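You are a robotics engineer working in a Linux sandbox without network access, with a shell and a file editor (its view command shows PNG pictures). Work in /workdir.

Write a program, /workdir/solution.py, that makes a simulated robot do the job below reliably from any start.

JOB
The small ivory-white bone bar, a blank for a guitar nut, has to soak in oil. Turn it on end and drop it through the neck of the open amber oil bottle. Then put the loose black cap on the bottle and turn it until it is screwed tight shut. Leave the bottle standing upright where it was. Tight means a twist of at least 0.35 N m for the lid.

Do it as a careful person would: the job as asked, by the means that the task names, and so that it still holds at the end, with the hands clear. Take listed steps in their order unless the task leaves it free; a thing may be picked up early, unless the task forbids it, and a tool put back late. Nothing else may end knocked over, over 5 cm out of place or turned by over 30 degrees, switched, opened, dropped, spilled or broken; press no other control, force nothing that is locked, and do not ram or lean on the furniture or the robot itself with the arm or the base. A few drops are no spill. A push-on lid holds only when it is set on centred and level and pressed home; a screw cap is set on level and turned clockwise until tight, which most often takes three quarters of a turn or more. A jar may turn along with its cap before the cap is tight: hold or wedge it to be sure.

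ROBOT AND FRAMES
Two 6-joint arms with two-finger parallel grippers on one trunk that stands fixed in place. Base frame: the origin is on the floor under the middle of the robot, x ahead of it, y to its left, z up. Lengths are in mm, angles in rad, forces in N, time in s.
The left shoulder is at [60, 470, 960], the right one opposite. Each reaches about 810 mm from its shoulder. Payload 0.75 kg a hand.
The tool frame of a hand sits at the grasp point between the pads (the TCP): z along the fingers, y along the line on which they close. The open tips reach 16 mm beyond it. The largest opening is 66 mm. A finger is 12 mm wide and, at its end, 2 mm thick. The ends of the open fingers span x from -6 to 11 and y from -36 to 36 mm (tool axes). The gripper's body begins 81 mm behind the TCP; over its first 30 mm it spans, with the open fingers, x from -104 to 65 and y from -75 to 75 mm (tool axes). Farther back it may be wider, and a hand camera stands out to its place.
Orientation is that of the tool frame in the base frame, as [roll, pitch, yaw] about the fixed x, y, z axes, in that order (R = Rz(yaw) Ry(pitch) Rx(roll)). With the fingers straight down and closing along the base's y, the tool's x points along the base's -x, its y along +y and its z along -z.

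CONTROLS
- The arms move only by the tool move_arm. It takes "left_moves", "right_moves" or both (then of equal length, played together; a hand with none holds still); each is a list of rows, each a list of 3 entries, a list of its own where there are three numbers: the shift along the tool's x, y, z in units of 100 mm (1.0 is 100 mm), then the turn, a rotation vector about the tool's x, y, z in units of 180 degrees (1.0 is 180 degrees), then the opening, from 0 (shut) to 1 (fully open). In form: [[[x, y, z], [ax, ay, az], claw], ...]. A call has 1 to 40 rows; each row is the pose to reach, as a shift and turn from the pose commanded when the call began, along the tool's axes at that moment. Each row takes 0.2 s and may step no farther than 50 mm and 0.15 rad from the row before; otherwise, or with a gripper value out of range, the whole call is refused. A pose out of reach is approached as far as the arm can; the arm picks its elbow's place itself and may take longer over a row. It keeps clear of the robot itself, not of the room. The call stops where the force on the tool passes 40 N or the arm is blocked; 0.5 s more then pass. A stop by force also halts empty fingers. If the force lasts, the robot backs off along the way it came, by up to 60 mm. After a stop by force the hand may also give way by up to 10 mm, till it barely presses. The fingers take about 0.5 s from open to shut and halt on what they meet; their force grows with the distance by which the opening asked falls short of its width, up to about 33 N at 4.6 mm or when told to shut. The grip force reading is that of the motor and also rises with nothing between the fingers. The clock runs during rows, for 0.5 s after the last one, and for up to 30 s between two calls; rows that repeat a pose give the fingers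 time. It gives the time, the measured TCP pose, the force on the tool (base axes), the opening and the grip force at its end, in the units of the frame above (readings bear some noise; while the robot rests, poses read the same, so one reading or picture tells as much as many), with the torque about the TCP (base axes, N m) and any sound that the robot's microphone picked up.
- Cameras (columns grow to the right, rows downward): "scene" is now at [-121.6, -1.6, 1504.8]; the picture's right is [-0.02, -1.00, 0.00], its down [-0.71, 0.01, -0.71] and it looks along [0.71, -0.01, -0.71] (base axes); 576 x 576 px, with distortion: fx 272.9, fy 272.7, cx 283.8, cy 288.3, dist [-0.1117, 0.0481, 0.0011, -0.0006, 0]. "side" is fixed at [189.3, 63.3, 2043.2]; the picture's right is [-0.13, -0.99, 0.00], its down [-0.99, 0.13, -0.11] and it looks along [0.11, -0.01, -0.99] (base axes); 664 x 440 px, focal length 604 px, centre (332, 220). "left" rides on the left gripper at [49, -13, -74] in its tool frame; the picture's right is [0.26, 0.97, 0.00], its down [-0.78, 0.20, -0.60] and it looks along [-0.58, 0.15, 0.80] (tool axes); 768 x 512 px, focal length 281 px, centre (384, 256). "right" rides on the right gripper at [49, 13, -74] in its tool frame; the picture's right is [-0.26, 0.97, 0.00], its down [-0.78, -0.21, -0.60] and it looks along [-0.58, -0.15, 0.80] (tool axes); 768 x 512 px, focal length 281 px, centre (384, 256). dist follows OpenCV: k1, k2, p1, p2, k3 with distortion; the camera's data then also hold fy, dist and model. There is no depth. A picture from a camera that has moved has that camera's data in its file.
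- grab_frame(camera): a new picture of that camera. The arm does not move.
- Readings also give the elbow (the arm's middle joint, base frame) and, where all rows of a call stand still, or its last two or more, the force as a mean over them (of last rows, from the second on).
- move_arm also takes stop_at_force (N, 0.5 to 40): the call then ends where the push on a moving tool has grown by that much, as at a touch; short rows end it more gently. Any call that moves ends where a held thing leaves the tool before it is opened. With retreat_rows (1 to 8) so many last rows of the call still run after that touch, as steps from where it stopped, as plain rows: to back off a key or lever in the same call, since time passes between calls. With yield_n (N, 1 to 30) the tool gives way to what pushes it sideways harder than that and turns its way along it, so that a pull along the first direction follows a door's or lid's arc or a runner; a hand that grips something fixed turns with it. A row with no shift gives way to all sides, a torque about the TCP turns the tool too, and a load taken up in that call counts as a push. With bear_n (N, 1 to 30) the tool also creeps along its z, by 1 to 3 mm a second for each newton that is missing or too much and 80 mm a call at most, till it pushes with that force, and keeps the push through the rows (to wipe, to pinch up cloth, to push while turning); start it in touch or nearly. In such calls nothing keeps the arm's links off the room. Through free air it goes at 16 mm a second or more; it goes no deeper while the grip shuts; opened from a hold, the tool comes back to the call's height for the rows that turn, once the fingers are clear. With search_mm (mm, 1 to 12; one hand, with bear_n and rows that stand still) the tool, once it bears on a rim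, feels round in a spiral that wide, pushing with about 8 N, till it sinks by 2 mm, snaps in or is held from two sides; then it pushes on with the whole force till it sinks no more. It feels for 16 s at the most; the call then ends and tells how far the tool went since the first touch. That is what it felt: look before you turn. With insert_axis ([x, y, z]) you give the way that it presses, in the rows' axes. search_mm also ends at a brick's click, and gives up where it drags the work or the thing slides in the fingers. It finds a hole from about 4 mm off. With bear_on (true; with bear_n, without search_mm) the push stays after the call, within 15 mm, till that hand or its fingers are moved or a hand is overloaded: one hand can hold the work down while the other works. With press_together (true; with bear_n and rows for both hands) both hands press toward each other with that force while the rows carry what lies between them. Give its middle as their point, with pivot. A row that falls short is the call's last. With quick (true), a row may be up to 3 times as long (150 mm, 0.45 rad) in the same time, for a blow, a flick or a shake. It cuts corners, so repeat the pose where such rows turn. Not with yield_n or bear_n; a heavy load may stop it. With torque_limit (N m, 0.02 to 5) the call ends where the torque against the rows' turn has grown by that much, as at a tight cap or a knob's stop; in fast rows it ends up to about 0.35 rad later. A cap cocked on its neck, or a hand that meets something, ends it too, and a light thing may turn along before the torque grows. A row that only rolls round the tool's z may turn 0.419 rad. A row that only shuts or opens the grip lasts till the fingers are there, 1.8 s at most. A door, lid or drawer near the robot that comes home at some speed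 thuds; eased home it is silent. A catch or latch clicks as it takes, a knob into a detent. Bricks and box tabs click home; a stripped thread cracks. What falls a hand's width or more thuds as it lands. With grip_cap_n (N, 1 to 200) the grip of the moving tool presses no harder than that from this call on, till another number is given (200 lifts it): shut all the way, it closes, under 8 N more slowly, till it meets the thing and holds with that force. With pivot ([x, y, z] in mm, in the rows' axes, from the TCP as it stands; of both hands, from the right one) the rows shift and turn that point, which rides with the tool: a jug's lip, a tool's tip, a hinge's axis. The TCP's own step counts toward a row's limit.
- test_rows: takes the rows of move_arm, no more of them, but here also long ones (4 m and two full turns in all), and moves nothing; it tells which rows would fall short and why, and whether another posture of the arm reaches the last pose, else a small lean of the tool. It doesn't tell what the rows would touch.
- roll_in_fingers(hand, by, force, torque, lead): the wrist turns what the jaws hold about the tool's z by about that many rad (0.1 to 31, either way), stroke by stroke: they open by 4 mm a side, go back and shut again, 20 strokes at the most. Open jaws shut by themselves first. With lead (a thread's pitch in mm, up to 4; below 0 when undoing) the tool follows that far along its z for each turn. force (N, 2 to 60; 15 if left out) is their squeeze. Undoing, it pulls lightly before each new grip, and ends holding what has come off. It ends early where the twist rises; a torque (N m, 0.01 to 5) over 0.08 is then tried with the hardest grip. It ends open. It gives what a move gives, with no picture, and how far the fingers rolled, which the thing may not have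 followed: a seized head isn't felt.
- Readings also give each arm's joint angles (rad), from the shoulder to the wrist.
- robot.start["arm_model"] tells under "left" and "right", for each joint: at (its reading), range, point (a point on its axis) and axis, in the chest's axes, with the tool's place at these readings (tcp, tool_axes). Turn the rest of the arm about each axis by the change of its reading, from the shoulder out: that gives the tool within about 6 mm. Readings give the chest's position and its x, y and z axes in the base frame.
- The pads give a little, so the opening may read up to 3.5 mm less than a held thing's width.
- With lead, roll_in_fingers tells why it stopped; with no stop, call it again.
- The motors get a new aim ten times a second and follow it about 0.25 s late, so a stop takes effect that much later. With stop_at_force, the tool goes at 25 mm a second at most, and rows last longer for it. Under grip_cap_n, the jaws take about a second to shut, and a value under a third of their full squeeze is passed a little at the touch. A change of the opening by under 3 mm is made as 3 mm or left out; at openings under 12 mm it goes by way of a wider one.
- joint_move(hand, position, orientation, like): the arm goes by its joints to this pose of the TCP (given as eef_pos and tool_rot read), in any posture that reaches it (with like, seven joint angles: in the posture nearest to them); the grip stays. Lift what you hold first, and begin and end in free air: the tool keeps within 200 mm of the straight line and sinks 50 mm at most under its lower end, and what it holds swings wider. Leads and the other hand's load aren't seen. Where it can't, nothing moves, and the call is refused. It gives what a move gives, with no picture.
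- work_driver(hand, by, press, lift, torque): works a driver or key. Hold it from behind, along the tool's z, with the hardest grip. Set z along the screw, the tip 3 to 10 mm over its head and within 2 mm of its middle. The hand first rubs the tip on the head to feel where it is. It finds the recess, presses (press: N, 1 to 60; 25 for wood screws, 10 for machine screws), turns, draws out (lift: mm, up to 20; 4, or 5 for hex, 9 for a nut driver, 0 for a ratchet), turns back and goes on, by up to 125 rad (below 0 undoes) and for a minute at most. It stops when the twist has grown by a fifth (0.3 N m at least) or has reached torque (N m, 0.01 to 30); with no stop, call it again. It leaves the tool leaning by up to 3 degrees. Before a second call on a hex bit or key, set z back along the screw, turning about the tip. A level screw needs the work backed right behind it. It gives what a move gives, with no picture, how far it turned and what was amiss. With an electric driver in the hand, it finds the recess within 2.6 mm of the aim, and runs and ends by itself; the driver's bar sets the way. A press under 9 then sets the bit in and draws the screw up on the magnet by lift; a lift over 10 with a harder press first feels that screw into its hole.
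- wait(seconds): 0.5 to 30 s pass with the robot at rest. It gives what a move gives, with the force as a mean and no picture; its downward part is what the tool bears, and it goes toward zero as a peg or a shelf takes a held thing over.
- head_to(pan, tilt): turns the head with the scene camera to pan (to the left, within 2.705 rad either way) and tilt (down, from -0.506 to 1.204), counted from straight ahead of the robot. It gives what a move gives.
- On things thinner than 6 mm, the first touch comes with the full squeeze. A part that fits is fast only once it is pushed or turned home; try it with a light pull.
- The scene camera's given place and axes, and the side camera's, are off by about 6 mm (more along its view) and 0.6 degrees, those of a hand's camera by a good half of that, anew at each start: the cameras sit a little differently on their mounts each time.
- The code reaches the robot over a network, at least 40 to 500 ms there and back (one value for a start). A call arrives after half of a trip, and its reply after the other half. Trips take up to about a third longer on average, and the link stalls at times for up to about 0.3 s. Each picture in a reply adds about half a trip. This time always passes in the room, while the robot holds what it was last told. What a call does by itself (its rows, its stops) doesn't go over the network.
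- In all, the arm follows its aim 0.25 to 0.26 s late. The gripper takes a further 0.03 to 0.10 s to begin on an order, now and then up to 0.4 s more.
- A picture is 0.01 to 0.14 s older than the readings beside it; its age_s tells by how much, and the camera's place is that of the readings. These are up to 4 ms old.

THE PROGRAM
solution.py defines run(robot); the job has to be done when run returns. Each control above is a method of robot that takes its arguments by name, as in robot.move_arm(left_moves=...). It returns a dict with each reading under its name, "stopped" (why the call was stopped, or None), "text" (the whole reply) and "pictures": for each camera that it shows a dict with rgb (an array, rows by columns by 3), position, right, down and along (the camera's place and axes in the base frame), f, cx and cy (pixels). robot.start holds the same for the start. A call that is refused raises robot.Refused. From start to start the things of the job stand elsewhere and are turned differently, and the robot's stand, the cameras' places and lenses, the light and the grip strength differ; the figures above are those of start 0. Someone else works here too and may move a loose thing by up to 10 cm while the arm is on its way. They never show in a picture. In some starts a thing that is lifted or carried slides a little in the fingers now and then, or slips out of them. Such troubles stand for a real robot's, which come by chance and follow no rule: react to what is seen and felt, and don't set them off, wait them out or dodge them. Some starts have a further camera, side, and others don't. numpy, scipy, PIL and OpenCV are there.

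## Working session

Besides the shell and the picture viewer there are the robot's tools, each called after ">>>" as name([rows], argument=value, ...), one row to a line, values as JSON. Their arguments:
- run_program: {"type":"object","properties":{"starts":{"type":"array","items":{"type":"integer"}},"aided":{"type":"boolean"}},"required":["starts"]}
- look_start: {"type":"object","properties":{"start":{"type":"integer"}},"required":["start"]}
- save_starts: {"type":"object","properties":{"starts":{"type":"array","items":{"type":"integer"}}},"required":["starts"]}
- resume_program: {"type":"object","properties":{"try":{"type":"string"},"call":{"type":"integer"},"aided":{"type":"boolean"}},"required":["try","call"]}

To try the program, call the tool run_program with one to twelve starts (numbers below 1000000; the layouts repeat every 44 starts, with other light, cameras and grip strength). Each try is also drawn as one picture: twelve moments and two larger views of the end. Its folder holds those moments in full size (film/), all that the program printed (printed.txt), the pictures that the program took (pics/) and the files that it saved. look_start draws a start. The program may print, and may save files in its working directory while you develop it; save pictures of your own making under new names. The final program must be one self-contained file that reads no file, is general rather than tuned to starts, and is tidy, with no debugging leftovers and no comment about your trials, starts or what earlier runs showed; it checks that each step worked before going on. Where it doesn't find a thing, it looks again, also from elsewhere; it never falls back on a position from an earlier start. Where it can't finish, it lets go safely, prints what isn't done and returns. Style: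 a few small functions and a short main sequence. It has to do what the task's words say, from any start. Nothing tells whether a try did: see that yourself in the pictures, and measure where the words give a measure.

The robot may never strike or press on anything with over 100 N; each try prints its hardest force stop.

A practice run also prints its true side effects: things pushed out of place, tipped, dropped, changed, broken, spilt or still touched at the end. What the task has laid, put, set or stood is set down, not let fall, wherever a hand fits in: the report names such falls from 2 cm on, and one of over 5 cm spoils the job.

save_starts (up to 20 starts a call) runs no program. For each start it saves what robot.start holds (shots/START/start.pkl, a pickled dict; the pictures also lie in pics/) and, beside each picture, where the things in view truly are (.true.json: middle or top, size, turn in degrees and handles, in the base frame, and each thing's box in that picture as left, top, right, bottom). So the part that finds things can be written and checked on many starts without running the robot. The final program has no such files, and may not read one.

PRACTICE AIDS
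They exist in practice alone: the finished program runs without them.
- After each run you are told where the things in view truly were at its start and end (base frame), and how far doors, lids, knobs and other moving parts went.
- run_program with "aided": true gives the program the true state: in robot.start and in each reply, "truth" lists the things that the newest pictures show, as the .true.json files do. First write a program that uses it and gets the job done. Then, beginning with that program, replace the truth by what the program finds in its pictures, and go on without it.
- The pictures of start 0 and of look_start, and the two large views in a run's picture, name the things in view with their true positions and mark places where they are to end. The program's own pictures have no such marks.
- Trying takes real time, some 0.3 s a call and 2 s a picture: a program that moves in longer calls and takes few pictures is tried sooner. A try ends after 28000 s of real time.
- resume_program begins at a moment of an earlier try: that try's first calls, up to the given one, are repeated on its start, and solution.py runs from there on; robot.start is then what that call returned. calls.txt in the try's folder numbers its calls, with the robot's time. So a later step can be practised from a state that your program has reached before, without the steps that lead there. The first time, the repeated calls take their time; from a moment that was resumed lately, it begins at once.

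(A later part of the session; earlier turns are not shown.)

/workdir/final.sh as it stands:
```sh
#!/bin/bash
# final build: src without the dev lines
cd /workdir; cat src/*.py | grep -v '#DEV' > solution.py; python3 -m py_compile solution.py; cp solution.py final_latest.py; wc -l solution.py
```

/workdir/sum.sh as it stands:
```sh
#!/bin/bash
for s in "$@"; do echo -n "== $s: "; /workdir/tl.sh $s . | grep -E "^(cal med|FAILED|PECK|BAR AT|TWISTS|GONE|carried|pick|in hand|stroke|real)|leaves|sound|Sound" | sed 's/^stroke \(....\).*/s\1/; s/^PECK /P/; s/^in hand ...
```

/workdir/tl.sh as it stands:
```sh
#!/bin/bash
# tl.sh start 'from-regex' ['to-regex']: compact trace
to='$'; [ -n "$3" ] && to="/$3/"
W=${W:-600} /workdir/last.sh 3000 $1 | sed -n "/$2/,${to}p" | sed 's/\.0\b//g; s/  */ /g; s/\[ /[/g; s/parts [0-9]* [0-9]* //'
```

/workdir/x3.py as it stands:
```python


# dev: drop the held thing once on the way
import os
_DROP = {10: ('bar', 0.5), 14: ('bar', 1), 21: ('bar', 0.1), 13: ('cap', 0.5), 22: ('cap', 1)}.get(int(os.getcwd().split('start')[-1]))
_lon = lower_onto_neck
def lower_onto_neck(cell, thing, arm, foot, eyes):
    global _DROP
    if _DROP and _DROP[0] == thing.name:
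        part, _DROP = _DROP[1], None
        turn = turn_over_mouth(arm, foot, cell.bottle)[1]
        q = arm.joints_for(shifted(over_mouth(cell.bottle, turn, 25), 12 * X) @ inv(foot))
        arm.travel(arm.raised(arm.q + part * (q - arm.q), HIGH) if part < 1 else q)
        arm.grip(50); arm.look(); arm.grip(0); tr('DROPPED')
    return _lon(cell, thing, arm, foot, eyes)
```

>>> run_program(starts=[10,14,21,13,22,0,5,7,24,25], aided=true)

```text
start 10: the program ran to its end; ended at 1090 s after 566 calls; force stops 0; side effects: none; picture: runs/032_start10/film.png
truly, at the start (base frame, mm): bone nut blank middle [587.0, 156.0, 904.0], turned 127.0 degrees; fretboard oil bottle middle [580.0, -119.0, 964.0], turned 150.0 degrees; mahogany offcut middle [310.0, 488.0, 933.0], turned -135.0 degrees; blue pencil middle [446.0, 407.0, 906.0], turned -162.0 degrees; inner handscrew handle middle [495.0, 457.0, 927.0], turned to -0.0 degrees (shut 0.0, open 360.0); spiral notepad middle [491.0, 515.0, 905.0], turned -156.0 degrees; fret spacing card middle [399.0, 298.0, 902.0], turned -152.0 degrees; loose ebony fretboard middle [481.0, 602.0, 912.0], turned -177.0 degrees; blue masking tape roll middle [551.0, 372.0, 971.0], turned -90.0 degrees; wooden handscrew clamp middle [533.0, 414.0, 925.0], turned -153.0 degrees; green bench mat middle [466.0, 617.0, 901.0], turned -90.0 degrees; small glue bottle middle [492.0, 644.0, 911.0], turned -178.0 degrees; handscrew jaw middle [569.0, 376.0, 925.0], turned to -0.0 degrees (shut -12.0, open 38.0); guitar neck middle [344.0, 786.0, 976.0], turned 18.0 degrees; outer handscrew handle middle [577.0, 295.0, 926.0], turned to -0.0 degrees (shut 0.0, open 360.0); black eraser middle [583.0, 654.0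, 914.0], turned -84.0 degrees
truly, at the end (base frame, mm): bone nut blank middle [581.0, -113.0, 926.0], turned 136.0 degrees; fretboard oil bottle middle [584.0, -113.0, 964.0], turned 153.0 degrees; mahogany offcut middle [310.0, 488.0, 933.0], turned -135.0 degrees; blue pencil middle [446.0, 407.0, 906.0], turned -162.0 degrees; inner handscrew handle middle [495.0, 457.0, 927.0], turned to -0.0 degrees (shut 0.0, open 360.0); spiral notepad middle [491.0, 515.0, 905.0], turned -156.0 degrees; fret spacing card middle [399.0, 298.0, 902.0], turned -152.0 degrees; loose ebony fretboard middle [481.0, 602.0, 912.0], turned -177.0 degrees; blue masking tape roll middle [551.0, 372.0, 971.0], turned -90.0 degrees; wooden handscrew clamp middle [533.0, 414.0, 925.0], turned -153.0 degrees; green bench mat middle [466.0, 617.0, 901.0], turned -90.0 degrees; small glue bottle middle [492.0, 644.0, 911.0], turned -178.0 degrees; handscrew jaw middle [569.0, 376.0, 925.0], turned to -0.0 degrees (shut -12.0, open 38.0); guitar neck middle [344.0, 786.0, 976.0], turned 18.0 degrees; outer handscrew handle middle [577.0, 295.0, 926.0], turned to -0.0 degrees (shut 0.0, open 360.0); black eraser middle [583.0, 654.0, 914.0], turned -84.0 degrees
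truly, parts that move: inner handscrew handle turns from 0 (shut) to 360 (open) degrees: -0 at the start, -0 to -0 on the way, -0 at the end; handscrew jaw turns from -12 (shut) to 38 (open) degrees: -0 at the start, -0 to -0 on the way, -0 at the end; outer handscrew handle turns from 0 (shut) to 360 (open) degrees: -0 at the start, -0 to -0 on the way, -0 at the end; blue bar clamp handle turns from 0 (shut) to 360 (open) degrees: -0 at the start, -0 to -0 on the way, -0 at the end; blue bar clamp pad slides from 0 (shut) to 25 (open) mm: -0 at the start, -0 to -0 on the way, -0 at the end; blue bar clamp jaw slides from 0 (shut) to 420 (open) mm: 0 at the start, 0 to 0 on the way, 0 at the end; grey bar clamp pad slides from 0 (shut) to 25 (open) mm: 0 at the start, 0 to 0 on the way, 0 at the end
Could not drop the bar into the bottle: the bar is not seen in the fingers.
Could not drop the bar into the bottle: the bar is no longer where it was.
Could not drop the bar into the bottle: the bar is not in the fingers.
Could not put the cap on: the cap keeps meeting the bottle's rim.
Done.

start 14: the program ran to its end; ended at 548 s after 270 calls; force stops 0; side effects: none; picture: runs/032_start14/film.png
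truly, at the start (base frame, mm): bone nut blank middle [424.0, 163.0, 904.0], turned -126.0 degrees; fretboard oil bottle middle [485.0, 22.0, 964.0], turned -167.0 degrees; mahogany offcut middle [310.0, 538.0, 933.0], turned -135.0 degrees; blue pencil middle [446.0, 457.0, 906.0], turned -162.0 degrees; fret spacing card middle [399.0, 348.0, 902.0], turned -152.0 degrees; inner handscrew handle middle [495.0, 507.0, 927.0], turned to -0.0 degrees (shut 0.0, open 360.0); blue masking tape roll middle [551.0, 422.0, 971.0], turned -90.0 degrees; wooden handscrew clamp middle [533.0, 464.0, 925.0], turned -153.0 degrees; spiral notepad middle [491.0, 565.0, 905.0], turned -156.0 degrees; loose ebony fretboard middle [481.0, 652.0, 912.0], turned -177.0 degrees; handscrew jaw middle [569.0, 426.0, 925.0], turned to -0.0 degrees (shut -12.0, open 38.0); green bench mat middle [466.0, 667.0, 901.0], turned -90.0 degrees; outer handscrew handle middle [577.0, 345.0, 926.0], turned to -0.0 degrees (shut 0.0, open 360.0); small glue bottle middle [492.0, 694.0, 911.0], turned -178.0 degrees; guitar neck middle [344.0, 836.0, 976.0], turned 18.0 degrees; black eraser middle [583.0, 704.0, 914.0], turned -84.0 degrees
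truly, at the end (base frame, mm): bone nut blank middle [563.0, -13.0, 902.0], turned -29.0 degrees; fretboard oil bottle middle [485.0, 21.0, 964.0], turned -166.0 degrees; mahogany offcut middle [310.0, 538.0, 933.0], turned -135.0 degrees; blue pencil middle [446.0, 457.0, 906.0], turned -162.0 degrees; fret spacing card middle [399.0, 348.0, 902.0], turned -152.0 degrees; inner handscrew handle middle [495.0, 507.0, 927.0], turned to -0.0 degrees (shut 0.0, open 360.0); blue masking tape roll middle [551.0, 422.0, 971.0], turned -90.0 degrees; wooden handscrew clamp middle [533.0, 464.0, 925.0], turned -153.0 degrees; spiral notepad middle [491.0, 565.0, 905.0], turned -156.0 degrees; loose ebony fretboard middle [481.0, 652.0, 912.0], turned -177.0 degrees; handscrew jaw middle [569.0, 426.0, 925.0], turned to -0.0 degrees (shut -12.0, open 38.0); green bench mat middle [466.0, 667.0, 901.0], turned -90.0 degrees; outer handscrew handle middle [577.0, 345.0, 926.0], turned to -0.0 degrees (shut 0.0, open 360.0); small glue bottle middle [492.0, 694.0, 911.0], turned -178.0 degrees; guitar neck middle [344.0, 836.0, 976.0], turned 18.0 degrees; black eraser middle [583.0, 704.0, 914.0], turned -84.0 degrees
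truly, parts that move: inner handscrew handle turns from 0 (shut) to 360 (open) degrees: -0 at the start, -0 to -0 on the way, -0 at the end; handscrew jaw turns from -12 (shut) to 38 (open) degrees: -0 at the start, -0 to -0 on the way, -0 at the end; outer handscrew handle turns from 0 (shut) to 360 (open) degrees: -0 at the start, -0 to -0 on the way, -0 at the end; blue bar clamp pad slides from 0 (shut) to 25 (open) mm: -0 at the start, -0 to -0 on the way, -0 at the end; blue bar clamp jaw slides from 0 (shut) to 420 (open) mm: 0 at the start, 0 to 0 on the way, 0 at the end; blue bar clamp handle turns from 0 (shut) to 360 (open) degrees: -0 at the start, -0 to -0 on the way, -0 at the end
Could not drop the bar into the bottle: the bar is not seen in the fingers.
Could not drop the bar into the bottle: the bar was not found.
Could not drop the bar into the bottle: the bar was not found.
Could not drop the bar into the bottle: the bar was not found.
Could not drop the bar into the bottle: the bar was not found.
Not done: drop the bar into the bottle, put the cap on, screw the cap tight.

start 21: the program ran to its end; ended at 793 s after 333 calls; force stops 0; side effects: none; picture: runs/032_start21/film.png
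truly, at the start (base frame, mm): bone nut blank middle [371.0, 44.0, 904.0], turned 109.0 degrees; fretboard oil bottle middle [519.0, 7.0, 964.0], turned -143.0 degrees; mahogany offcut middle [360.0, 538.0, 933.0], turned -135.0 degrees; fret spacing card middle [449.0, 348.0, 902.0], turned -152.0 degrees; blue pencil middle [496.0, 457.0, 906.0], turned -162.0 degrees; inner handscrew handle middle [545.0, 507.0, 927.0], turned to -0.0 degrees (shut 0.0, open 360.0); blue masking tape roll middle [601.0, 422.0, 971.0], turned -90.0 degrees; spiral notepad middle [541.0, 565.0, 905.0], turned -156.0 degrees; wooden handscrew clamp middle [583.0, 464.0, 925.0], turned -153.0 degrees; loose ebony fretboard middle [531.0, 652.0, 912.0], turned -177.0 degrees; green bench mat middle [516.0, 667.0, 901.0], turned -90.0 degrees; handscrew jaw middle [619.0, 426.0, 925.0], turned to -0.0 degrees (shut -12.0, open 38.0); small glue bottle middle [542.0, 694.0, 911.0], turned -178.0 degrees; outer handscrew handle middle [627.0, 345.0, 926.0], turned to -0.0 degrees (shut 0.0, open 360.0); guitar neck middle [394.0, 836.0, 976.0], turned 18.0 degrees
truly, at the end (base frame, mm): bone nut blank middle [525.0, 9.0, 921.0], turned -148.0 degrees; fretboard oil bottle middle [526.0, 7.0, 964.0], turned -163.0 degrees; mahogany offcut middle [360.0, 538.0, 933.0], turned -135.0 degrees; fret spacing card middle [449.0, 348.0, 902.0], turned -152.0 degrees; blue pencil middle [496.0, 457.0, 906.0], turned -162.0 degrees; inner handscrew handle middle [545.0, 507.0, 927.0], turned to -0.0 degrees (shut 0.0, open 360.0); blue masking tape roll middle [601.0, 422.0, 971.0], turned -90.0 degrees; spiral notepad middle [541.0, 565.0, 905.0], turned -156.0 degrees; wooden handscrew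 clamp middle [583.0, 464.0, 925.0], turned -153.0 degrees; loose ebony fretboard middle [531.0, 652.0, 912.0], turned -177.0 degrees; green bench mat middle [516.0, 667.0, 901.0], turned -90.0 degrees; handscrew jaw middle [619.0, 426.0, 925.0], turned to -0.0 degrees (shut -12.0, open 38.0); small glue bottle middle [542.0, 694.0, 911.0], turned -178.0 degrees; outer handscrew handle middle [627.0, 345.0, 926.0], turned to -0.0 degrees (shut 0.0, open 360.0); guitar neck middle [394.0, 836.0, 976.0], turned 18.0 degrees
truly, parts that move: inner handscrew handle turns from 0 (shut) to 360 (open) degrees: -0 at the start, -0 to -0 on the way, -0 at the end; handscrew jaw turns from -12 (shut) to 38 (open) degrees: -0 at the start, -0 to -0 on the way, -0 at the end; outer handscrew handle turns from 0 (shut) to 360 (open) degrees: -0 at the start, -0 to -0 on the way, -0 at the end; blue bar clamp pad slides from 0 (shut) to 25 (open) mm: -0 at the start, -0 to -0 on the way, -0 at the end; blue bar clamp handle turns from 0 (shut) to 360 (open) degrees: -0 at the start, -0 to -0 on the way, -0 at the end; blue bar clamp jaw slides from 0 (shut) to 420 (open) mm: 0 at the start, 0 to 0 on the way, 0 at the end; grey bar clamp pad slides from 0 (shut) to 25 (open) mm: 0 at the start, 0 to 0 on the way, 0 at the end; grey bar clamp handle turns from 0 (shut) to 360 (open) degrees: 0 at the start, 0 to 0 on the way, 0 at the end
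Could not drop the bar into the bottle: the bar is no longer where it was.
Could not drop the bar into the bottle: the bar is not seen in the fingers.
Done.

start 13: the program ran to its end; ended at 1510 s after 820 calls; force stops 0; side effects: none; picture: runs/032_start13/film.png
truly, at the start (base frame, mm): bone nut blank middle [563.0, 198.0, 904.0], turned 2.0 degrees; fretboard oil bottle middle [615.0, 119.0, 964.0], turned 119.0 degrees; fret spacing card middle [399.0, 398.0, 902.0], turned -152.0 degrees; lid middle [460.0, -20.0, 908.0], turned -90.0 degrees; blue masking tape roll middle [551.0, 472.0, 971.0], turned -90.0 degrees
truly, at the end (base frame, mm): bone nut blank middle [614.0, 116.0, 926.0], turned -43.0 degrees; fretboard oil bottle middle [616.0, 117.0, 964.0], turned 120.0 degrees; mahogany offcut middle [310.0, 588.0, 933.0], turned -135.0 degrees; fret spacing card middle [399.0, 398.0, 902.0], turned -152.0 degrees; blue pencil middle [446.0, 507.0, 906.0], turned -162.0 degrees; blue masking tape roll middle [551.0, 472.0, 971.0], turned -90.0 degrees; inner handscrew handle middle [495.0, 557.0, 927.0], turned to -0.0 degrees (shut 0.0, open 360.0); wooden handscrew clamp middle [533.0, 514.0, 925.0], turned -153.0 degrees; spiral notepad middle [491.0, 615.0, 905.0], turned -156.0 degrees; handscrew jaw middle [569.0, 476.0, 925.0], turned to -0.0 degrees (shut -12.0, open 38.0); outer handscrew handle middle [577.0, 395.0, 926.0], turned to -0.0 degrees (shut 0.0, open 360.0); loose ebony fretboard middle [481.0, 702.0, 912.0], turned -177.0 degrees; green bench mat middle [466.0, 717.0, 901.0], turned -90.0 degrees; small glue bottle middle [492.0, 744.0, 911.0], turned -178.0 degrees
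truly, parts that move: outer handscrew handle turns from 0 (shut) to 360 (open) degrees: -0 at the start, -0 to -0 on the way, -0 at the end; handscrew jaw turns from -12 (shut) to 38 (open) degrees: -0 at the start, -0 to -0 on the way, -0 at the end; inner handscrew handle turns from 0 (shut) to 360 (open) degrees: -0 at the start, -0 to -0 on the way, -0 at the end; blue bar clamp pad slides from 0 (shut) to 25 (open) mm: -0 at the start, -0 to -0 on the way, -0 at the end; blue bar clamp jaw slides from 0 (shut) to 420 (open) mm: 0 at the start, 0 to 0 on the way, 0 at the end; blue bar clamp handle turns from 0 (shut) to 360 (open) degrees: -0 at the start, -0 to -0 on the way, -0 at the end; grey bar clamp handle turns from 0 (shut) to 360 (open) degrees: 0 at the start, 0 to 0 on the way, 0 at the end
Could not put the cap on: the cap is not seen in the fingers.
Could not put the cap on: the cap keeps meeting the bottle's rim.
Could not put the cap on: the cap keeps meeting the bottle's rim.
Could not put the cap on: the cap keeps meeting the bottle's rim.
Could not put the cap on: the cap keeps meeting the bottle's rim.
Not done: put the cap on, screw the cap tight.

start 22: the program ran to its end; ended at 727 s after 371 calls; force stops 0; side effects: none; picture: runs/032_start22/film.png
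truly, at the start (base frame, mm): bone nut blank middle [430.0, 121.0, 904.0], turned -5.0 degrees; fretboard oil bottle middle [372.0, -5.0, 964.0], turned -31.0 degrees; mahogany offcut middle [310.0, 538.0, 933.0], turned -135.0 degrees; blue pencil middle [446.0, 457.0, 906.0], turned -162.0 degrees; fret spacing card middle [399.0, 348.0, 902.0], turned -152.0 degrees; inner handscrew handle middle [495.0, 507.0, 927.0], turned to -0.0 degrees (shut 0.0, open 360.0); blue masking tape roll middle [551.0, 422.0, 971.0], turned -90.0 degrees; wooden handscrew clamp middle [533.0, 464.0, 925.0], turned -153.0 degrees; spiral notepad middle [491.0, 565.0, 905.0], turned -156.0 degrees; loose ebony fretboard middle [481.0, 652.0, 912.0], turned -177.0 degrees; handscrew jaw middle [569.0, 426.0, 925.0], turned to -0.0 degrees (shut -12.0, open 38.0); green bench mat middle [466.0, 667.0, 901.0], turned -90.0 degrees; outer handscrew handle middle [577.0, 345.0, 926.0], turned to -0.0 degrees (shut 0.0, open 360.0); small glue bottle middle [492.0, 694.0, 911.0], turned -178.0 degrees; guitar neck middle [344.0, 836.0, 976.0], turned 18.0 degrees; black eraser middle [583.0, 704.0, 914.0], turned -84.0 degrees
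truly, at the end (base frame, mm): bone nut blank middle [372.0, -17.0, 926.0], turned 168.0 degrees; fretboard oil bottle middle [373.0, -10.0, 964.0], turned -31.0 degrees; mahogany offcut middle [310.0, 538.0, 933.0], turned -135.0 degrees; blue pencil middle [446.0, 457.0, 906.0], turned -162.0 degrees; fret spacing card middle [399.0, 348.0, 902.0], turned -152.0 degrees; inner handscrew handle middle [495.0, 507.0, 927.0], turned to -0.0 degrees (shut 0.0, open 360.0); blue masking tape roll middle [551.0, 422.0, 971.0], turned -90.0 degrees; wooden handscrew clamp middle [533.0, 464.0, 925.0], turned -153.0 degrees; spiral notepad middle [491.0, 565.0, 905.0], turned -156.0 degrees; loose ebony fretboard middle [481.0, 652.0, 912.0], turned -177.0 degrees; handscrew jaw middle [569.0, 426.0, 925.0], turned to -0.0 degrees (shut -12.0, open 38.0); green bench mat middle [466.0, 667.0, 901.0], turned -90.0 degrees; outer handscrew handle middle [577.0, 345.0, 926.0], turned to -0.0 degrees (shut 0.0, open 360.0); small glue bottle middle [492.0, 694.0, 911.0], turned -178.0 degrees; lid middle [381.0, -162.0, 914.0], turned -91.0 degrees; guitar neck middle [344.0, 836.0, 976.0], turned 18.0 degrees
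truly, parts that move: inner handscrew handle turns from 0 (shut) to 360 (open) degrees: -0 at the start, -0 to -0 on the way, -0 at the end; handscrew jaw turns from -12 (shut) to 38 (open) degrees: -0 at the start, -0 to -0 on the way, -0 at the end; outer handscrew handle turns from 0 (shut) to 360 (open) degrees: -0 at the start, -0 to -0 on the way, -0 at the end; blue bar clamp pad slides from 0 (shut) to 25 (open) mm: -0 at the start, -0 to -0 on the way, -0 at the end; blue bar clamp jaw slides from 0 (shut) to 420 (open) mm: 0 at the start, 0 to 0 on the way, 0 at the end; blue bar clamp handle turns from 0 (shut) to 360 (open) degrees: -0 at the start, -0 to -0 on the way, -0 at the end; grey bar clamp handle turns from 0 (shut) to 360 (open) degrees: 0 at the start, 0 to 0 on the way, 0 at the end
Could not drop the bar into the bottle: the bar is not in the fingers.
Could not put the cap on: the cap is not seen in the fingers.
Could not put the cap on: the cap was not found.
Could not put the cap on: the cap was not found.
Could not put the cap on: the cap was not found.
Could not put the cap on: the cap was not found.
Not done: put the cap on, screw the cap tight.

start 0: the program ran to its end; ended at 585 s after 293 calls; force stops 0; side effects: none; picture: runs/032_start0/film.png
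truly, at the start (base frame, mm): bone nut blank middle [461.0, 176.0, 904.0], turned -125.0 degrees; fretboard oil bottle middle [305.0, 75.0, 964.0], turned 159.0 degrees; mahogany offcut middle [310.0, 538.0, 933.0], turned -135.0 degrees; blue pencil middle [446.0, 457.0, 906.0], turned -162.0 degrees; fret spacing card middle [399.0, 348.0, 902.0], turned -152.0 degrees; inner handscrew handle middle [495.0, 507.0, 927.0], turned to -0.0 degrees (shut 0.0, open 360.0); blue masking tape roll middle [551.0, 422.0, 971.0], turned -90.0 degrees; wooden handscrew clamp middle [533.0, 464.0, 925.0], turned -153.0 degrees; spiral notepad middle [491.0, 565.0, 905.0], turned -156.0 degrees; loose ebony fretboard middle [481.0, 652.0, 912.0], turned -177.0 degrees; handscrew jaw middle [569.0, 426.0, 925.0], turned to -0.0 degrees (shut -12.0, open 38.0); green bench mat middle [466.0, 667.0, 901.0], turned -90.0 degrees; outer handscrew handle middle [577.0, 345.0, 926.0], turned to -0.0 degrees (shut 0.0, open 360.0); small glue bottle middle [492.0, 694.0, 911.0], turned -178.0 degrees; guitar neck middle [344.0, 836.0, 976.0], turned 18.0 degrees; black eraser middle [583.0, 704.0, 914.0], turned -84.0 degrees
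truly, at the end (base frame, mm): bone nut blank middle [306.0, 90.0, 925.0], turned -96.0 degrees; fretboard oil bottle middle [306.0, 81.0, 964.0], turned 160.0 degrees; mahogany offcut middle [310.0, 538.0, 933.0], turned -135.0 degrees; blue pencil middle [446.0, 457.0, 906.0], turned -162.0 degrees; fret spacing card middle [399.0, 348.0, 902.0], turned -152.0 degrees; inner handscrew handle middle [495.0, 507.0, 927.0], turned to -0.0 degrees (shut 0.0, open 360.0); blue masking tape roll middle [551.0, 422.0, 971.0], turned -90.0 degrees; wooden handscrew clamp middle [533.0, 464.0, 925.0], turned -153.0 degrees; spiral notepad middle [491.0, 565.0, 905.0], turned -156.0 degrees; loose ebony fretboard middle [481.0, 652.0, 912.0], turned -177.0 degrees; handscrew jaw middle [569.0, 426.0, 925.0], turned to -0.0 degrees (shut -12.0, open 38.0); green bench mat middle [466.0, 667.0, 901.0], turned -90.0 degrees; outer handscrew handle middle [577.0, 345.0, 926.0], turned to -0.0 degrees (shut 0.0, open 360.0); small glue bottle middle [492.0, 694.0, 911.0], turned -178.0 degrees; lid middle [306.0, 81.0, 1024.0], turned 47.0 degrees; guitar neck middle [344.0, 836.0, 976.0], turned 18.0 degrees
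truly, parts that move: inner handscrew handle turns from 0 (shut) to 360 (open) degrees: -0 at the start, -0 to -0 on the way, -0 at the end; handscrew jaw turns from -12 (shut) to 38 (open) degrees: -0 at the start, -0 to -0 on the way, -0 at the end; outer handscrew handle turns from 0 (shut) to 360 (open) degrees: -0 at the start, -0 to -0 on the way, -0 at the end; blue bar clamp pad slides from 0 (shut) to 25 (open) mm: -0 at the start, -0 to -0 on the way, -0 at the end; blue bar clamp jaw slides from 0 (shut) to 420 (open) mm: 0 at the start, 0 to 0 on the way, 0 at the end; blue bar clamp handle turns from 0 (shut) to 360 (open) degrees: -0 at the start, -0 to -0 on the way, -0 at the end; grey bar clamp handle turns from 0 (shut) to 360 (open) degrees: 0 at the start, 0 to 0 on the way, 0 at the end; grey bar clamp jaw slides from 0 (shut) to 420 (open) mm: 0 at the start, 0 to 0 on the way, 0 at the end
Done.

start 5: the program ran to its end; ended at 600 s after 297 calls; force stops 0; side effects: none; picture: runs/032_start5/film.png
truly, at the start (base frame, mm): bone nut blank middle [550.0, 148.0, 904.0], turned -80.0 degrees; fretboard oil bottle middle [484.0, 33.0, 964.0], turned 163.0 degrees; mahogany offcut middle [310.0, 488.0, 933.0], turned -135.0 degrees; blue pencil middle [446.0, 407.0, 906.0], turned -162.0 degrees; inner handscrew handle middle [495.0, 457.0, 927.0], turned to -0.0 degrees (shut 0.0, open 360.0); spiral notepad middle [491.0, 515.0, 905.0], turned -156.0 degrees; loose ebony fretboard middle [481.0, 602.0, 912.0], turned -177.0 degrees; fret spacing card middle [399.0, 298.0, 902.0], turned -152.0 degrees; blue masking tape roll middle [551.0, 372.0, 971.0], turned -90.0 degrees; wooden handscrew clamp middle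 [533.0, 414.0, 925.0], turned -153.0 degrees; green bench mat middle [466.0, 617.0, 901.0], turned -90.0 degrees; small glue bottle middle [492.0, 644.0, 911.0], turned -178.0 degrees; handscrew jaw middle [569.0, 376.0, 925.0], turned to -0.0 degrees (shut -12.0, open 38.0); guitar neck middle [344.0, 786.0, 976.0], turned 18.0 degrees; outer handscrew handle middle [577.0, 295.0, 926.0], turned to -0.0 degrees (shut 0.0, open 360.0); black eraser middle [583.0, 654.0, 914.0], turned -84.0 degrees
truly, at the end (base frame, mm): bone nut blank middle [486.0, 37.0, 921.0], turned 118.0 degrees; fretboard oil bottle middle [487.0, 38.0, 964.0], turned 166.0 degrees; mahogany offcut middle [310.0, 488.0, 933.0], turned -135.0 degrees; blue pencil middle [446.0, 407.0, 906.0], turned -162.0 degrees; inner handscrew handle middle [495.0, 457.0, 927.0], turned to -0.0 degrees (shut 0.0, open 360.0); spiral notepad middle [491.0, 515.0, 905.0], turned -156.0 degrees; loose ebony fretboard middle [481.0, 602.0, 912.0], turned -177.0 degrees; fret spacing card middle [399.0, 298.0, 902.0], turned -152.0 degrees; blue masking tape roll middle [551.0, 372.0, 971.0], turned -90.0 degrees; wooden handscrew clamp middle [533.0, 414.0, 925.0], turned -153.0 degrees; green bench mat middle [466.0, 617.0, 901.0], turned -90.0 degrees; small glue bottle middle [492.0, 644.0, 911.0], turned -178.0 degrees; handscrew jaw middle [569.0, 376.0, 925.0], turned to -0.0 degrees (shut -12.0, open 38.0); guitar neck middle [344.0, 786.0, 976.0], turned 18.0 degrees; outer handscrew handle middle [577.0, 295.0, 926.0], turned to -0.0 degrees (shut 0.0, open 360.0); black eraser middle [583.0, 654.0, 914.0], turned -84.0 degrees
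truly, parts that move: inner handscrew handle turns from 0 (shut) to 360 (open) degrees: -0 at the start, -0 to -0 on the way, -0 at the end; handscrew jaw turns from -12 (shut) to 38 (open) degrees: -0 at the start, -0 to -0 on the way, -0 at the end; outer handscrew handle turns from 0 (shut) to 360 (open) degrees: -0 at the start, -0 to -0 on the way, -0 at the end; blue bar clamp pad slides from 0 (shut) to 25 (open) mm: -0 at the start, -0 to -0 on the way, -0 at the end; blue bar clamp jaw slides from 0 (shut) to 420 (open) mm: 0 at the start, 0 to 0 on the way, 0 at the end; blue bar clamp handle turns from 0 (shut) to 360 (open) degrees: -0 at the start, -0 to -0 on the way, -0 at the end; grey bar clamp handle turns from 0 (shut) to 360 (open) degrees: 0 at the start, 0 to 0 on the way, 0 at the end; grey bar clamp jaw slides from 0 (shut) to 420 (open) mm: 0 at the start, 0 to 0 on the way, 0 at the end
Done.

start 7: the program ran to its end; ended at 740 s after 346 calls; force stops 0; side effects: none; picture: runs/032_start7/film.png
truly, at the start (base frame, mm): bone nut blank middle [555.0, 92.0, 904.0], turned -12.0 degrees; fretboard oil bottle middle [394.0, -5.0, 964.0], turned 104.0 degrees; mahogany offcut middle [310.0, 438.0, 933.0], turned -135.0 degrees; loose ebony fretboard middle [481.0, 552.0, 912.0], turned -177.0 degrees; inner handscrew handle middle [495.0, 407.0, 927.0], turned to -0.0 degrees (shut 0.0, open 360.0); blue pencil middle [446.0, 357.0, 906.0], turned -162.0 degrees; spiral notepad middle [491.0, 465.0, 905.0], turned -156.0 degrees; green bench mat middle [466.0, 567.0, 901.0], turned -90.0 degrees; guitar neck middle [344.0, 736.0, 976.0], turned 18.0 degrees; small glue bottle middle [492.0, 594.0, 911.0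], turned -178.0 degrees; wooden handscrew clamp middle [533.0, 364.0, 925.0], turned -153.0 degrees; blue masking tape roll middle [551.0, 322.0, 971.0], turned -90.0 degrees; fret spacing card middle [399.0, 248.0, 902.0], turned -152.0 degrees; handscrew jaw middle [569.0, 326.0, 925.0], turned to -0.0 degrees (shut -12.0, open 38.0); black eraser middle [583.0, 604.0, 914.0], turned -84.0 degrees; try square middle [586.0, 558.0, 911.0], turned -73.0 degrees
truly, at the end (base frame, mm): bone nut blank middle [398.0, -12.0, 917.0], turned -162.0 degrees; fretboard oil bottle middle [398.0, -11.0, 964.0], turned 94.0 degrees; mahogany offcut middle [310.0, 438.0, 933.0], turned -135.0 degrees; loose ebony fretboard middle [481.0, 552.0, 912.0], turned -177.0 degrees; inner handscrew handle middle [495.0, 407.0, 927.0], turned to -0.0 degrees (shut 0.0, open 360.0); blue pencil middle [446.0, 357.0, 906.0], turned -162.0 degrees; spiral notepad middle [491.0, 465.0, 905.0], turned -156.0 degrees; green bench mat middle [466.0, 567.0, 901.0], turned -90.0 degrees; guitar neck middle [344.0, 736.0, 976.0], turned 18.0 degrees; small glue bottle middle [492.0, 594.0, 911.0], turned -178.0 degrees; wooden handscrew clamp middle [533.0, 364.0, 925.0], turned -153.0 degrees; blue masking tape roll middle [551.0, 322.0, 971.0], turned -90.0 degrees; fret spacing card middle [399.0, 248.0, 902.0], turned -152.0 degrees; handscrew jaw middle [569.0, 326.0, 925.0], turned to -0.0 degrees (shut -12.0, open 38.0); black eraser middle [583.0, 604.0, 914.0], turned -84.0 degrees; try square middle [586.0, 558.0, 911.0], turned -73.0 degrees
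truly, parts that move: inner handscrew handle turns from 0 (shut) to 360 (open) degrees: -0 at the start, -0 to -0 on the way, -0 at the end; handscrew jaw turns from -12 (shut) to 38 (open) degrees: -0 at the start, -0 to -0 on the way, -0 at the end; outer handscrew handle turns from 0 (shut) to 360 (open) degrees: -0 at the start, -0 to -0 on the way, -0 at the end; blue bar clamp pad slides from 0 (shut) to 25 (open) mm: -0 at the start, -0 to -0 on the way, -0 at the end; blue bar clamp jaw slides from 0 (shut) to 420 (open) mm: 0 at the start, 0 to 0 on the way, 0 at the end; blue bar clamp handle turns from 0 (shut) to 360 (open) degrees: -0 at the start, -0 to -0 on the way, -0 at the end
Could not drop the bar into the bottle: the bar is no longer where it was.
Done.

start 24: the program ran to its end; ended at 939 s after 427 calls; force stops 0; side effects: none; picture: runs/032_start24/film.png
truly, at the start (base frame, mm): bone nut blank middle [398.0, 127.0, 904.0], turned 81.0 degrees; fretboard oil bottle middle [610.0, 127.0, 964.0], turned 96.0 degrees; lid middle [460.0, 80.0, 908.0], turned -90.0 degrees; fret spacing card middle [399.0, 498.0, 902.0], turned -152.0 degrees
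truly, at the end (base frame, mm): bone nut blank middle [614.0, 126.0, 917.0], turned 45.0 degrees; fretboard oil bottle middle [615.0, 125.0, 964.0], turned 90.0 degrees; fret spacing card middle [399.0, 498.0, 902.0], turned -152.0 degrees; mahogany offcut middle [310.0, 688.0, 933.0], turned -135.0 degrees; blue pencil middle [446.0, 607.0, 906.0], turned -162.0 degrees; blue masking tape roll middle [551.0, 572.0, 971.0], turned -90.0 degrees; wooden handscrew clamp middle [533.0, 614.0, 925.0], turned -153.0 degrees; inner handscrew handle middle [495.0, 657.0, 927.0], turned to -0.0 degrees (shut 0.0, open 360.0); outer handscrew handle middle [577.0, 495.0, 926.0], turned to -0.0 degrees (shut 0.0, open 360.0); handscrew jaw middle [569.0, 576.0, 925.0], turned to -0.0 degrees (shut -12.0, open 38.0); spiral notepad middle [491.0, 715.0, 905.0], turned -156.0 degrees; loose ebony fretboard middle [481.0, 802.0, 912.0], turned -177.0 degrees
truly, parts that move: blue bar clamp pad slides from 0 (shut) to 25 (open) mm: -0 at the start, -0 to -0 on the way, -0 at the end; blue bar clamp handle turns from 0 (shut) to 360 (open) degrees: -0 at the start, -0 to -0 on the way, -0 at the end; blue bar clamp jaw slides from 0 (shut) to 420 (open) mm: 0 at the start, 0 to 0 on the way, 0 at the end; outer handscrew handle turns from 0 (shut) to 360 (open) degrees: -0 at the start, -0 to -0 on the way, -0 at the end; handscrew jaw turns from -12 (shut) to 38 (open) degrees: -0 at the start, -0 to -0 on the way, -0 at the end; inner handscrew handle turns from 0 (shut) to 360 (open) degrees: -0 at the start, -0 to -0 on the way, -0 at the end; grey bar clamp handle turns from 0 (shut) to 360 (open) degrees: 0 at the start, 0 to 0 on the way, 0 at the end; grey bar clamp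 pad slides from 0 (shut) to 25 (open) mm: 0 at the start, 0 to 0 on the way, 0 at the end
Could not stand the bottle back: the bottle is not back in its place.
Done.

start 25: the program ran to its end; ended at 545 s after 279 calls; force stops 0; side effects: none; picture: runs/032_start25/film.png
truly, at the start (base frame, mm): bone nut blank middle [417.0, 115.0, 904.0], turned -104.0 degrees; fretboard oil bottle middle [499.0, -65.0, 964.0], turned -118.0 degrees; mahogany offcut middle [310.0, 438.0, 933.0], turned -135.0 degrees; loose ebony fretboard middle [481.0, 552.0, 912.0], turned -177.0 degrees; inner handscrew handle middle [495.0, 407.0, 927.0], turned to -0.0 degrees (shut 0.0, open 360.0); blue pencil middle [446.0, 357.0, 906.0], turned -162.0 degrees; spiral notepad middle [491.0, 465.0, 905.0], turned -156.0 degrees; green bench mat middle [466.0, 567.0, 901.0], turned -90.0 degrees; guitar neck middle [344.0, 736.0, 976.0], turned 18.0 degrees; wooden handscrew clamp middle [533.0, 364.0, 925.0], turned -153.0 degrees; small glue bottle middle [492.0, 594.0, 911.0], turned -178.0 degrees; blue masking tape roll middle [551.0, 322.0, 971.0], turned -90.0 degrees; fret spacing card middle [399.0, 248.0, 902.0], turned -152.0 degrees; handscrew jaw middle [569.0, 326.0, 925.0], turned to -0.0 degrees (shut -12.0, open 38.0); black eraser middle [583.0, 604.0, 914.0], turned -84.0 degrees; try square middle [586.0, 558.0, 911.0], turned -73.0 degrees
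truly, at the end (base frame, mm): bone nut blank middle [496.0, -52.0, 926.0], turned -47.0 degrees; fretboard oil bottle middle [503.0, -56.0, 964.0], turned -118.0 degrees; mahogany offcut middle [310.0, 438.0, 933.0], turned -135.0 degrees; loose ebony fretboard middle [481.0, 552.0, 912.0], turned -177.0 degrees; inner handscrew handle middle [495.0, 407.0, 927.0], turned to -0.0 degrees (shut 0.0, open 360.0); blue pencil middle [446.0, 357.0, 906.0], turned -162.0 degrees; spiral notepad middle [491.0, 465.0, 905.0], turned -156.0 degrees; green bench mat middle [466.0, 567.0, 901.0], turned -90.0 degrees; guitar neck middle [344.0, 736.0, 976.0], turned 18.0 degrees; wooden handscrew clamp middle [533.0, 364.0, 925.0], turned -153.0 degrees; small glue bottle middle [492.0, 594.0, 911.0], turned -178.0 degrees; blue masking tape roll middle [551.0, 322.0, 971.0], turned -90.0 degrees; fret spacing card middle [399.0, 248.0, 902.0], turned -152.0 degrees; handscrew jaw middle [569.0, 326.0, 925.0], turned to -0.0 degrees (shut -12.0, open 38.0); black eraser middle [583.0, 604.0, 914.0], turned -84.0 degrees; try square middle [586.0, 558.0, 911.0], turned -73.0 degrees
truly, parts that move: inner handscrew handle turns from 0 (shut) to 360 (open) degrees: -0 at the start, -0 to -0 on the way, -0 at the end; handscrew jaw turns from -12 (shut) to 38 (open) degrees: -0 at the start, -0 to -0 on the way, -0 at the end; outer handscrew handle turns from 0 (shut) to 360 (open) degrees: -0 at the start, -0 to -0 on the way, -0 at the end; blue bar clamp pad slides from 0 (shut) to 25 (open) mm: -0 at the start, -0 to -0 on the way, -0 at the end; blue bar clamp jaw slides from 0 (shut) to 420 (open) mm: 0 at the start, 0 to 0 on the way, 0 at the end; blue bar clamp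 handle turns from 0 (shut) to 360 (open) degrees: -0 at the start, -0 to -0 on the way, -0 at the end
Done.
```

```bash
cd /workdir; ./final.sh; ./sum.sh 10 14 21 13 22 0 5 7 24 25 | sed 's/carried/c/g; s/pick //g; s/pitch //g; s/TWISTS \[0,/T[/; s/cal med //; s/FAILED the/F/g; s/\(P\[[^]]*\]|\)\{3\}/PPP|/g' | cut -c1-900
```

```text
1014 solution.py
== 10: c [2.6 -1.8 0.5] 45.9|bar left 42|H[-15.8 9.6] 17d 0.22|H[19.4 4.6] -48d 0.50|H[-24.5 16.9] 52d 0.49|F bar is not seen in the fingers|bar left 10|F bar is no longer where it was|bar left 10|F bar is not in the fingers|bar left 10|H[-1.3 -1.8] -0d 0.69|P[-0. 1. -11.]|H[-0.4 -1.5] 2d 0.67|BAR AT [0.1 2.6 -20.7]|cap right 48|H[-1. 0.7] -3d 0.79|PPP|H[-1.8 0.6] -0d 0.65|PPP|H[0.3 -0.3] 0d 0.71|PPP|H[0.2 -0. ] -1d 0.69|PPP|H[-0.2 0. ] -1d 0.72|PPP|H[0.1 0.4] -0d 0.68|PPP|F cap keeps meeting the bottle's rim|cap right 48|H[-2.2 -2.9] 3d 0.76|P[1. 3. -2.]|P[0. -0. -9.]|s1.79|s1.79|s1.78|s1.15|T[ 0.55] [-0.37, 0.04, -0.23]|c [0.6 2.5 2.5] 45.9|real 1399|
== 14: c [2.1 0.2 3.6] 45.9|bar left 10|H[-10.6 4.9] 3d 0.80|H[36.7 9.5] -62d 0.32|H[-2.3 4.3] 10d 0.36|F bar is not seen in the fingers|F bar was not found|F bar was not found|F bar was not found|F bar was not found|c [-0.9 0.3 2.4] 45.9|real 695|
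== 21: c [-0.7 -0.2 4.2] 46.3|bar right 34|F bar is no longer where it was|bar right 42|H[1.7 -9.4] 4d 0.42|H[20.9 4.5] -41d 0.24|H[-6.7 4.3] 23d 0.13|F bar is not seen in the fingers|bar left 34|H[-2.3 -2.2] 0d 0.85|P[-0. -0. -11.]|H[0.6 -2.2] -0d 0.82|BAR AT [-1.6 -0.5 -20.4]|cap right 32|H[0.4 -1. ] 0d 0.68|P[-0. -0. -10.]|s1.79|s1.79|s1.71|T[ 0.44, 0.54, 0.6] [-0.08, 0.12, -0.58]|c [3. -2.5 4.3] 45.8|real 973|
== 13: c [1. 0.5 1.8] 45.8|bar left 26|H[-2.3 2. ] 0d 0.81|P[1. 0. -11.]|H[-0.2 -0.2] 1d 0.70|BAR AT [1.1 -0.5 -16.2]|cap right 40|H[6.6 6.9] 12d 0.56|H[18.1 0.7] -43d 0.28|H[5.1 11.4] 23d 0.39|F cap is not seen in the fingers|cap right 24|H[-0.8 -0.2] 5d 0.73|PPP|H[-0.1 -0.5] 2d 0.72|PPP|H[-0.5 0.5] 1d 0.72|PPP|H[1. -0.2] -7d 0.68|PPP|H[-1. 0.8] 5d 0.75|PPP|H[0.5 0.2] -3d 0.76|PPP|F cap keeps meeting the bottle's rim|cap right 24|H[0.9 -0.8] -1d 0.77|PPP|H[0.1 -0.2] 6d 0.77|PPP|H[-1.5 0.8] -5d 0.71|PPP|H[2.9 -0.9] -2d 0.83|PPP|H[-0.5 -0.6] 2d 0.82|PPP|H[0.6 -0.3] -2d 0.80|PPP|F cap keeps meeting the bottle's rim|cap right 24|H[0.2 -0.9] -1d 0.68|PPP|H[-1.5 0.9] 8d 0.74|PPP|H[-0. 0.1] 1d 0.77|PPP|H[0. -0.1] 0d 0.74|PPP|H[-0.2 -0.2] 1d 0.75|PPP|H[-0.2 0.2] 0d 0.74|PPP|F cap keeps meeting the bottle's rim|cap right 24|H[-0. -0.2] 3d 0.73|PPP|H[-0.9 -0.5] -1d 0.63|PPP|H[0.3 -0.7] 2d 0.64|PP
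== 22: c [1.2 0.2 2.2] 46.4|bar left 10|F bar is not in the fingers|bar left 10|H[-1.8 3.2] -2d 0.83|P[-0. 1. -11.]|H[-0.9 -1. ] 1d 0.67|BAR AT [1.6 2.6 -19.1]|cap right 24|H[-4. 8.5] 0d 0.18|H[13.4 2.2] -17d 0.12|H[-8.5 4.2] 24d 0.25|F cap is not seen in the fingers|F cap was not found|F cap was not found|F cap was not found|F cap was not found|c [1.2 -2.8 3.5] 46.1|real 891|
== 0: 0.31|c [1. 0.3 4.6] 46.2|bar left 34|H[1.1 -1.1] -1d 0.83|P[0. -1. -11.]|H[-0.7 -1.7] 3d 0.73|BAR AT [1.3 -0.7 -19.9]|cap left 48|H[-0.6 0. ] -0d 0.70|P[2. -0. -10.]|s1.79|s1.79|s0.93|T[ 0.47, 0.47, 0.53, 0.59] [-0.22, 0.03, -0.34]|c [-0.8 2.7 2.6] 46.2|real 811|
== 5: 0.28|c [0.5 -1.7 2.3] 45.9|bar left 42|H[-1.3 2.6] 0d 0.83|P[0. -1. -10.]|H[-1. -0.7] 2d 0.84|BAR AT [3. -1.5 -16.6]|cap left 48|H[-0.6 0.8] -0d 0.73|PPP|H[-1.1 -0.1] 3d 0.63|P[-0. -0. -10.]|s1.78|s1.79|s1.35|T[ 0.56] [-0.22, -0.05, -0.47]|c [-0.4 0.7 5.6] 45.5|real 813|
== 7: 0.34|c [0.3 -0.5 4. ] 46.3|bar left 34|F bar is no longer where it was|bar left 42|H[-1. 2.2] 0d 0.71|P[-0. -1. -12.]|H[-0.7 -0.6] 1d 0.57|BAR AT [0.1 -2.5 -16.7]|cap right 8|H[0.3 0.5] 4d 0.67|P[0. -1. -10.]|s1.79|s1.78|s0.99|T[ 0.42, 0.49, 0.56] [-0.09, 0.17, -0.48]|c [0.9 -2.2 5.8] 45.9|real 1299|
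== 24: 0.28|c [1.4 -1.1 2.9] 46.5|bar left 34|H[-2.2 2.6] 2d 0.84|P[-0. -2. -9.]|H[-0.4 0.2] 1d 0.82|BAR AT [0.6 -3.1 -13.8]|cap left 40|H[-1.7 1.1] 2d 0.56|PPP|H[-0.5 0.4] 1d 0.56|PPP|H[-0.8 0.2] 0d 0.54|PPP|H[0.4 -0.2] 0d 0.56|P[0. -2. -8.]|s1.79|s1.78|s1.78|s1.18|T[ 0.49, 0.58] [0.16, 0.27, -0.33]|c [-0.9 -3.7 6.6] 46|F bottle is not back in its place|c [0.4 -0.8 1.9] 45.8|real 1293|
== 25: 0.36|c [0.9 -0.8 0.7] 45.9|bar left 34|H[-1.3 -1.7] -1d 0.65|P[1. 0. -11.]|H[-1. 0.6] 2d 0.79|BAR AT [2. -0.2 -16.4]|cap right 48|H[-1. 1.1] 0d 0.67|P[0. -0. -12.]|s1.78|s1.79|s0.87|T[ 0.49, 0.58] [-0.32, 0.13, -0.26]|c [1. 2. 4.6] 47.1|real 779|
```

```bash
cd /workdir && ls && wc -l solution.py src/* && cat mk.sh final.sh sum.sh ctx.sh tl.sh
```

```text
__pycache__
cache
ctx.sh
dev
ev1.py
ev2.py
ev3.py
ev4.py
ev5.py
ev6.py
ev7.py
ev8.py
ev9.py
final.sh
final_latest.py
last.sh
mk.sh
pics
runs
shots
solution.py
src
src_v1
src_v2
src_v3
src_v4
start0
sum.sh
t0.py
t1.py
t2.py
t3.py
t4.py
t5.py
t6.py
t7.py
t8.py
t9.py
tl.sh
x1.py
x2.py
x3.py
 1014 solution.py
   73 src/a_geom.py
   66 src/b_kin.py
  112 src/c_view.py
  131 src/d_see.py
  149 src/e_arm.py
   89 src/f_plan.py
  406 src/g_job.py
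 2040 total
#!/bin/bash
# mk.sh [nocache] [extra.py]: dev build
cd /workdir; { cat src/*.py; [ -n "$2" ] && cat $2; cat dev/shim.py; [ "$1" = nocache ] && echo "CACHE=False" || echo "CACHE=True"; } > solution.py; python3 -m py_compile solution.py
#!/bin/bash
# final build: src without the dev lines
cd /workdir; cat src/*.py | grep -v '#DEV' > solution.py; python3 -m py_compile solution.py; cp solution.py final_latest.py; wc -l solution.py
#!/bin/bash
for s in "$@"; do echo -n "== $s: "; /workdir/tl.sh $s . | grep -E "^(cal med|FAILED|PECK|BAR AT|TWISTS|GONE|carried|pick|in hand|stroke|real)|leaves|sound|Sound" | sed 's/^stroke \(....\).*/s\1/; s/^PECK /P/; s/^in hand /H/; s/^\(.\{130\}\).*/\1/' | tr '\n' '|'; echo; done
#!/bin/bash
# ctx.sh start n: n lines before each failure
W=190 /workdir/tl.sh $1 . | grep -v joint_move | sed 's/ y[-0-9]* t/ t/g; s/ 900. \]/]/; s/0.0deg //' | grep -B$2 FAILED
#!/bin/bash
# tl.sh start 'from-regex' ['to-regex']: compact trace
to='$'; [ -n "$3" ] && to="/$3/"
W=${W:-600} /workdir/last.sh 3000 $1 | sed -n "/$2/,${to}p" | sed 's/\.0\b//g; s/  */ /g; s/\[ /[/g; s/parts [0-9]* [0-9]* //'
```

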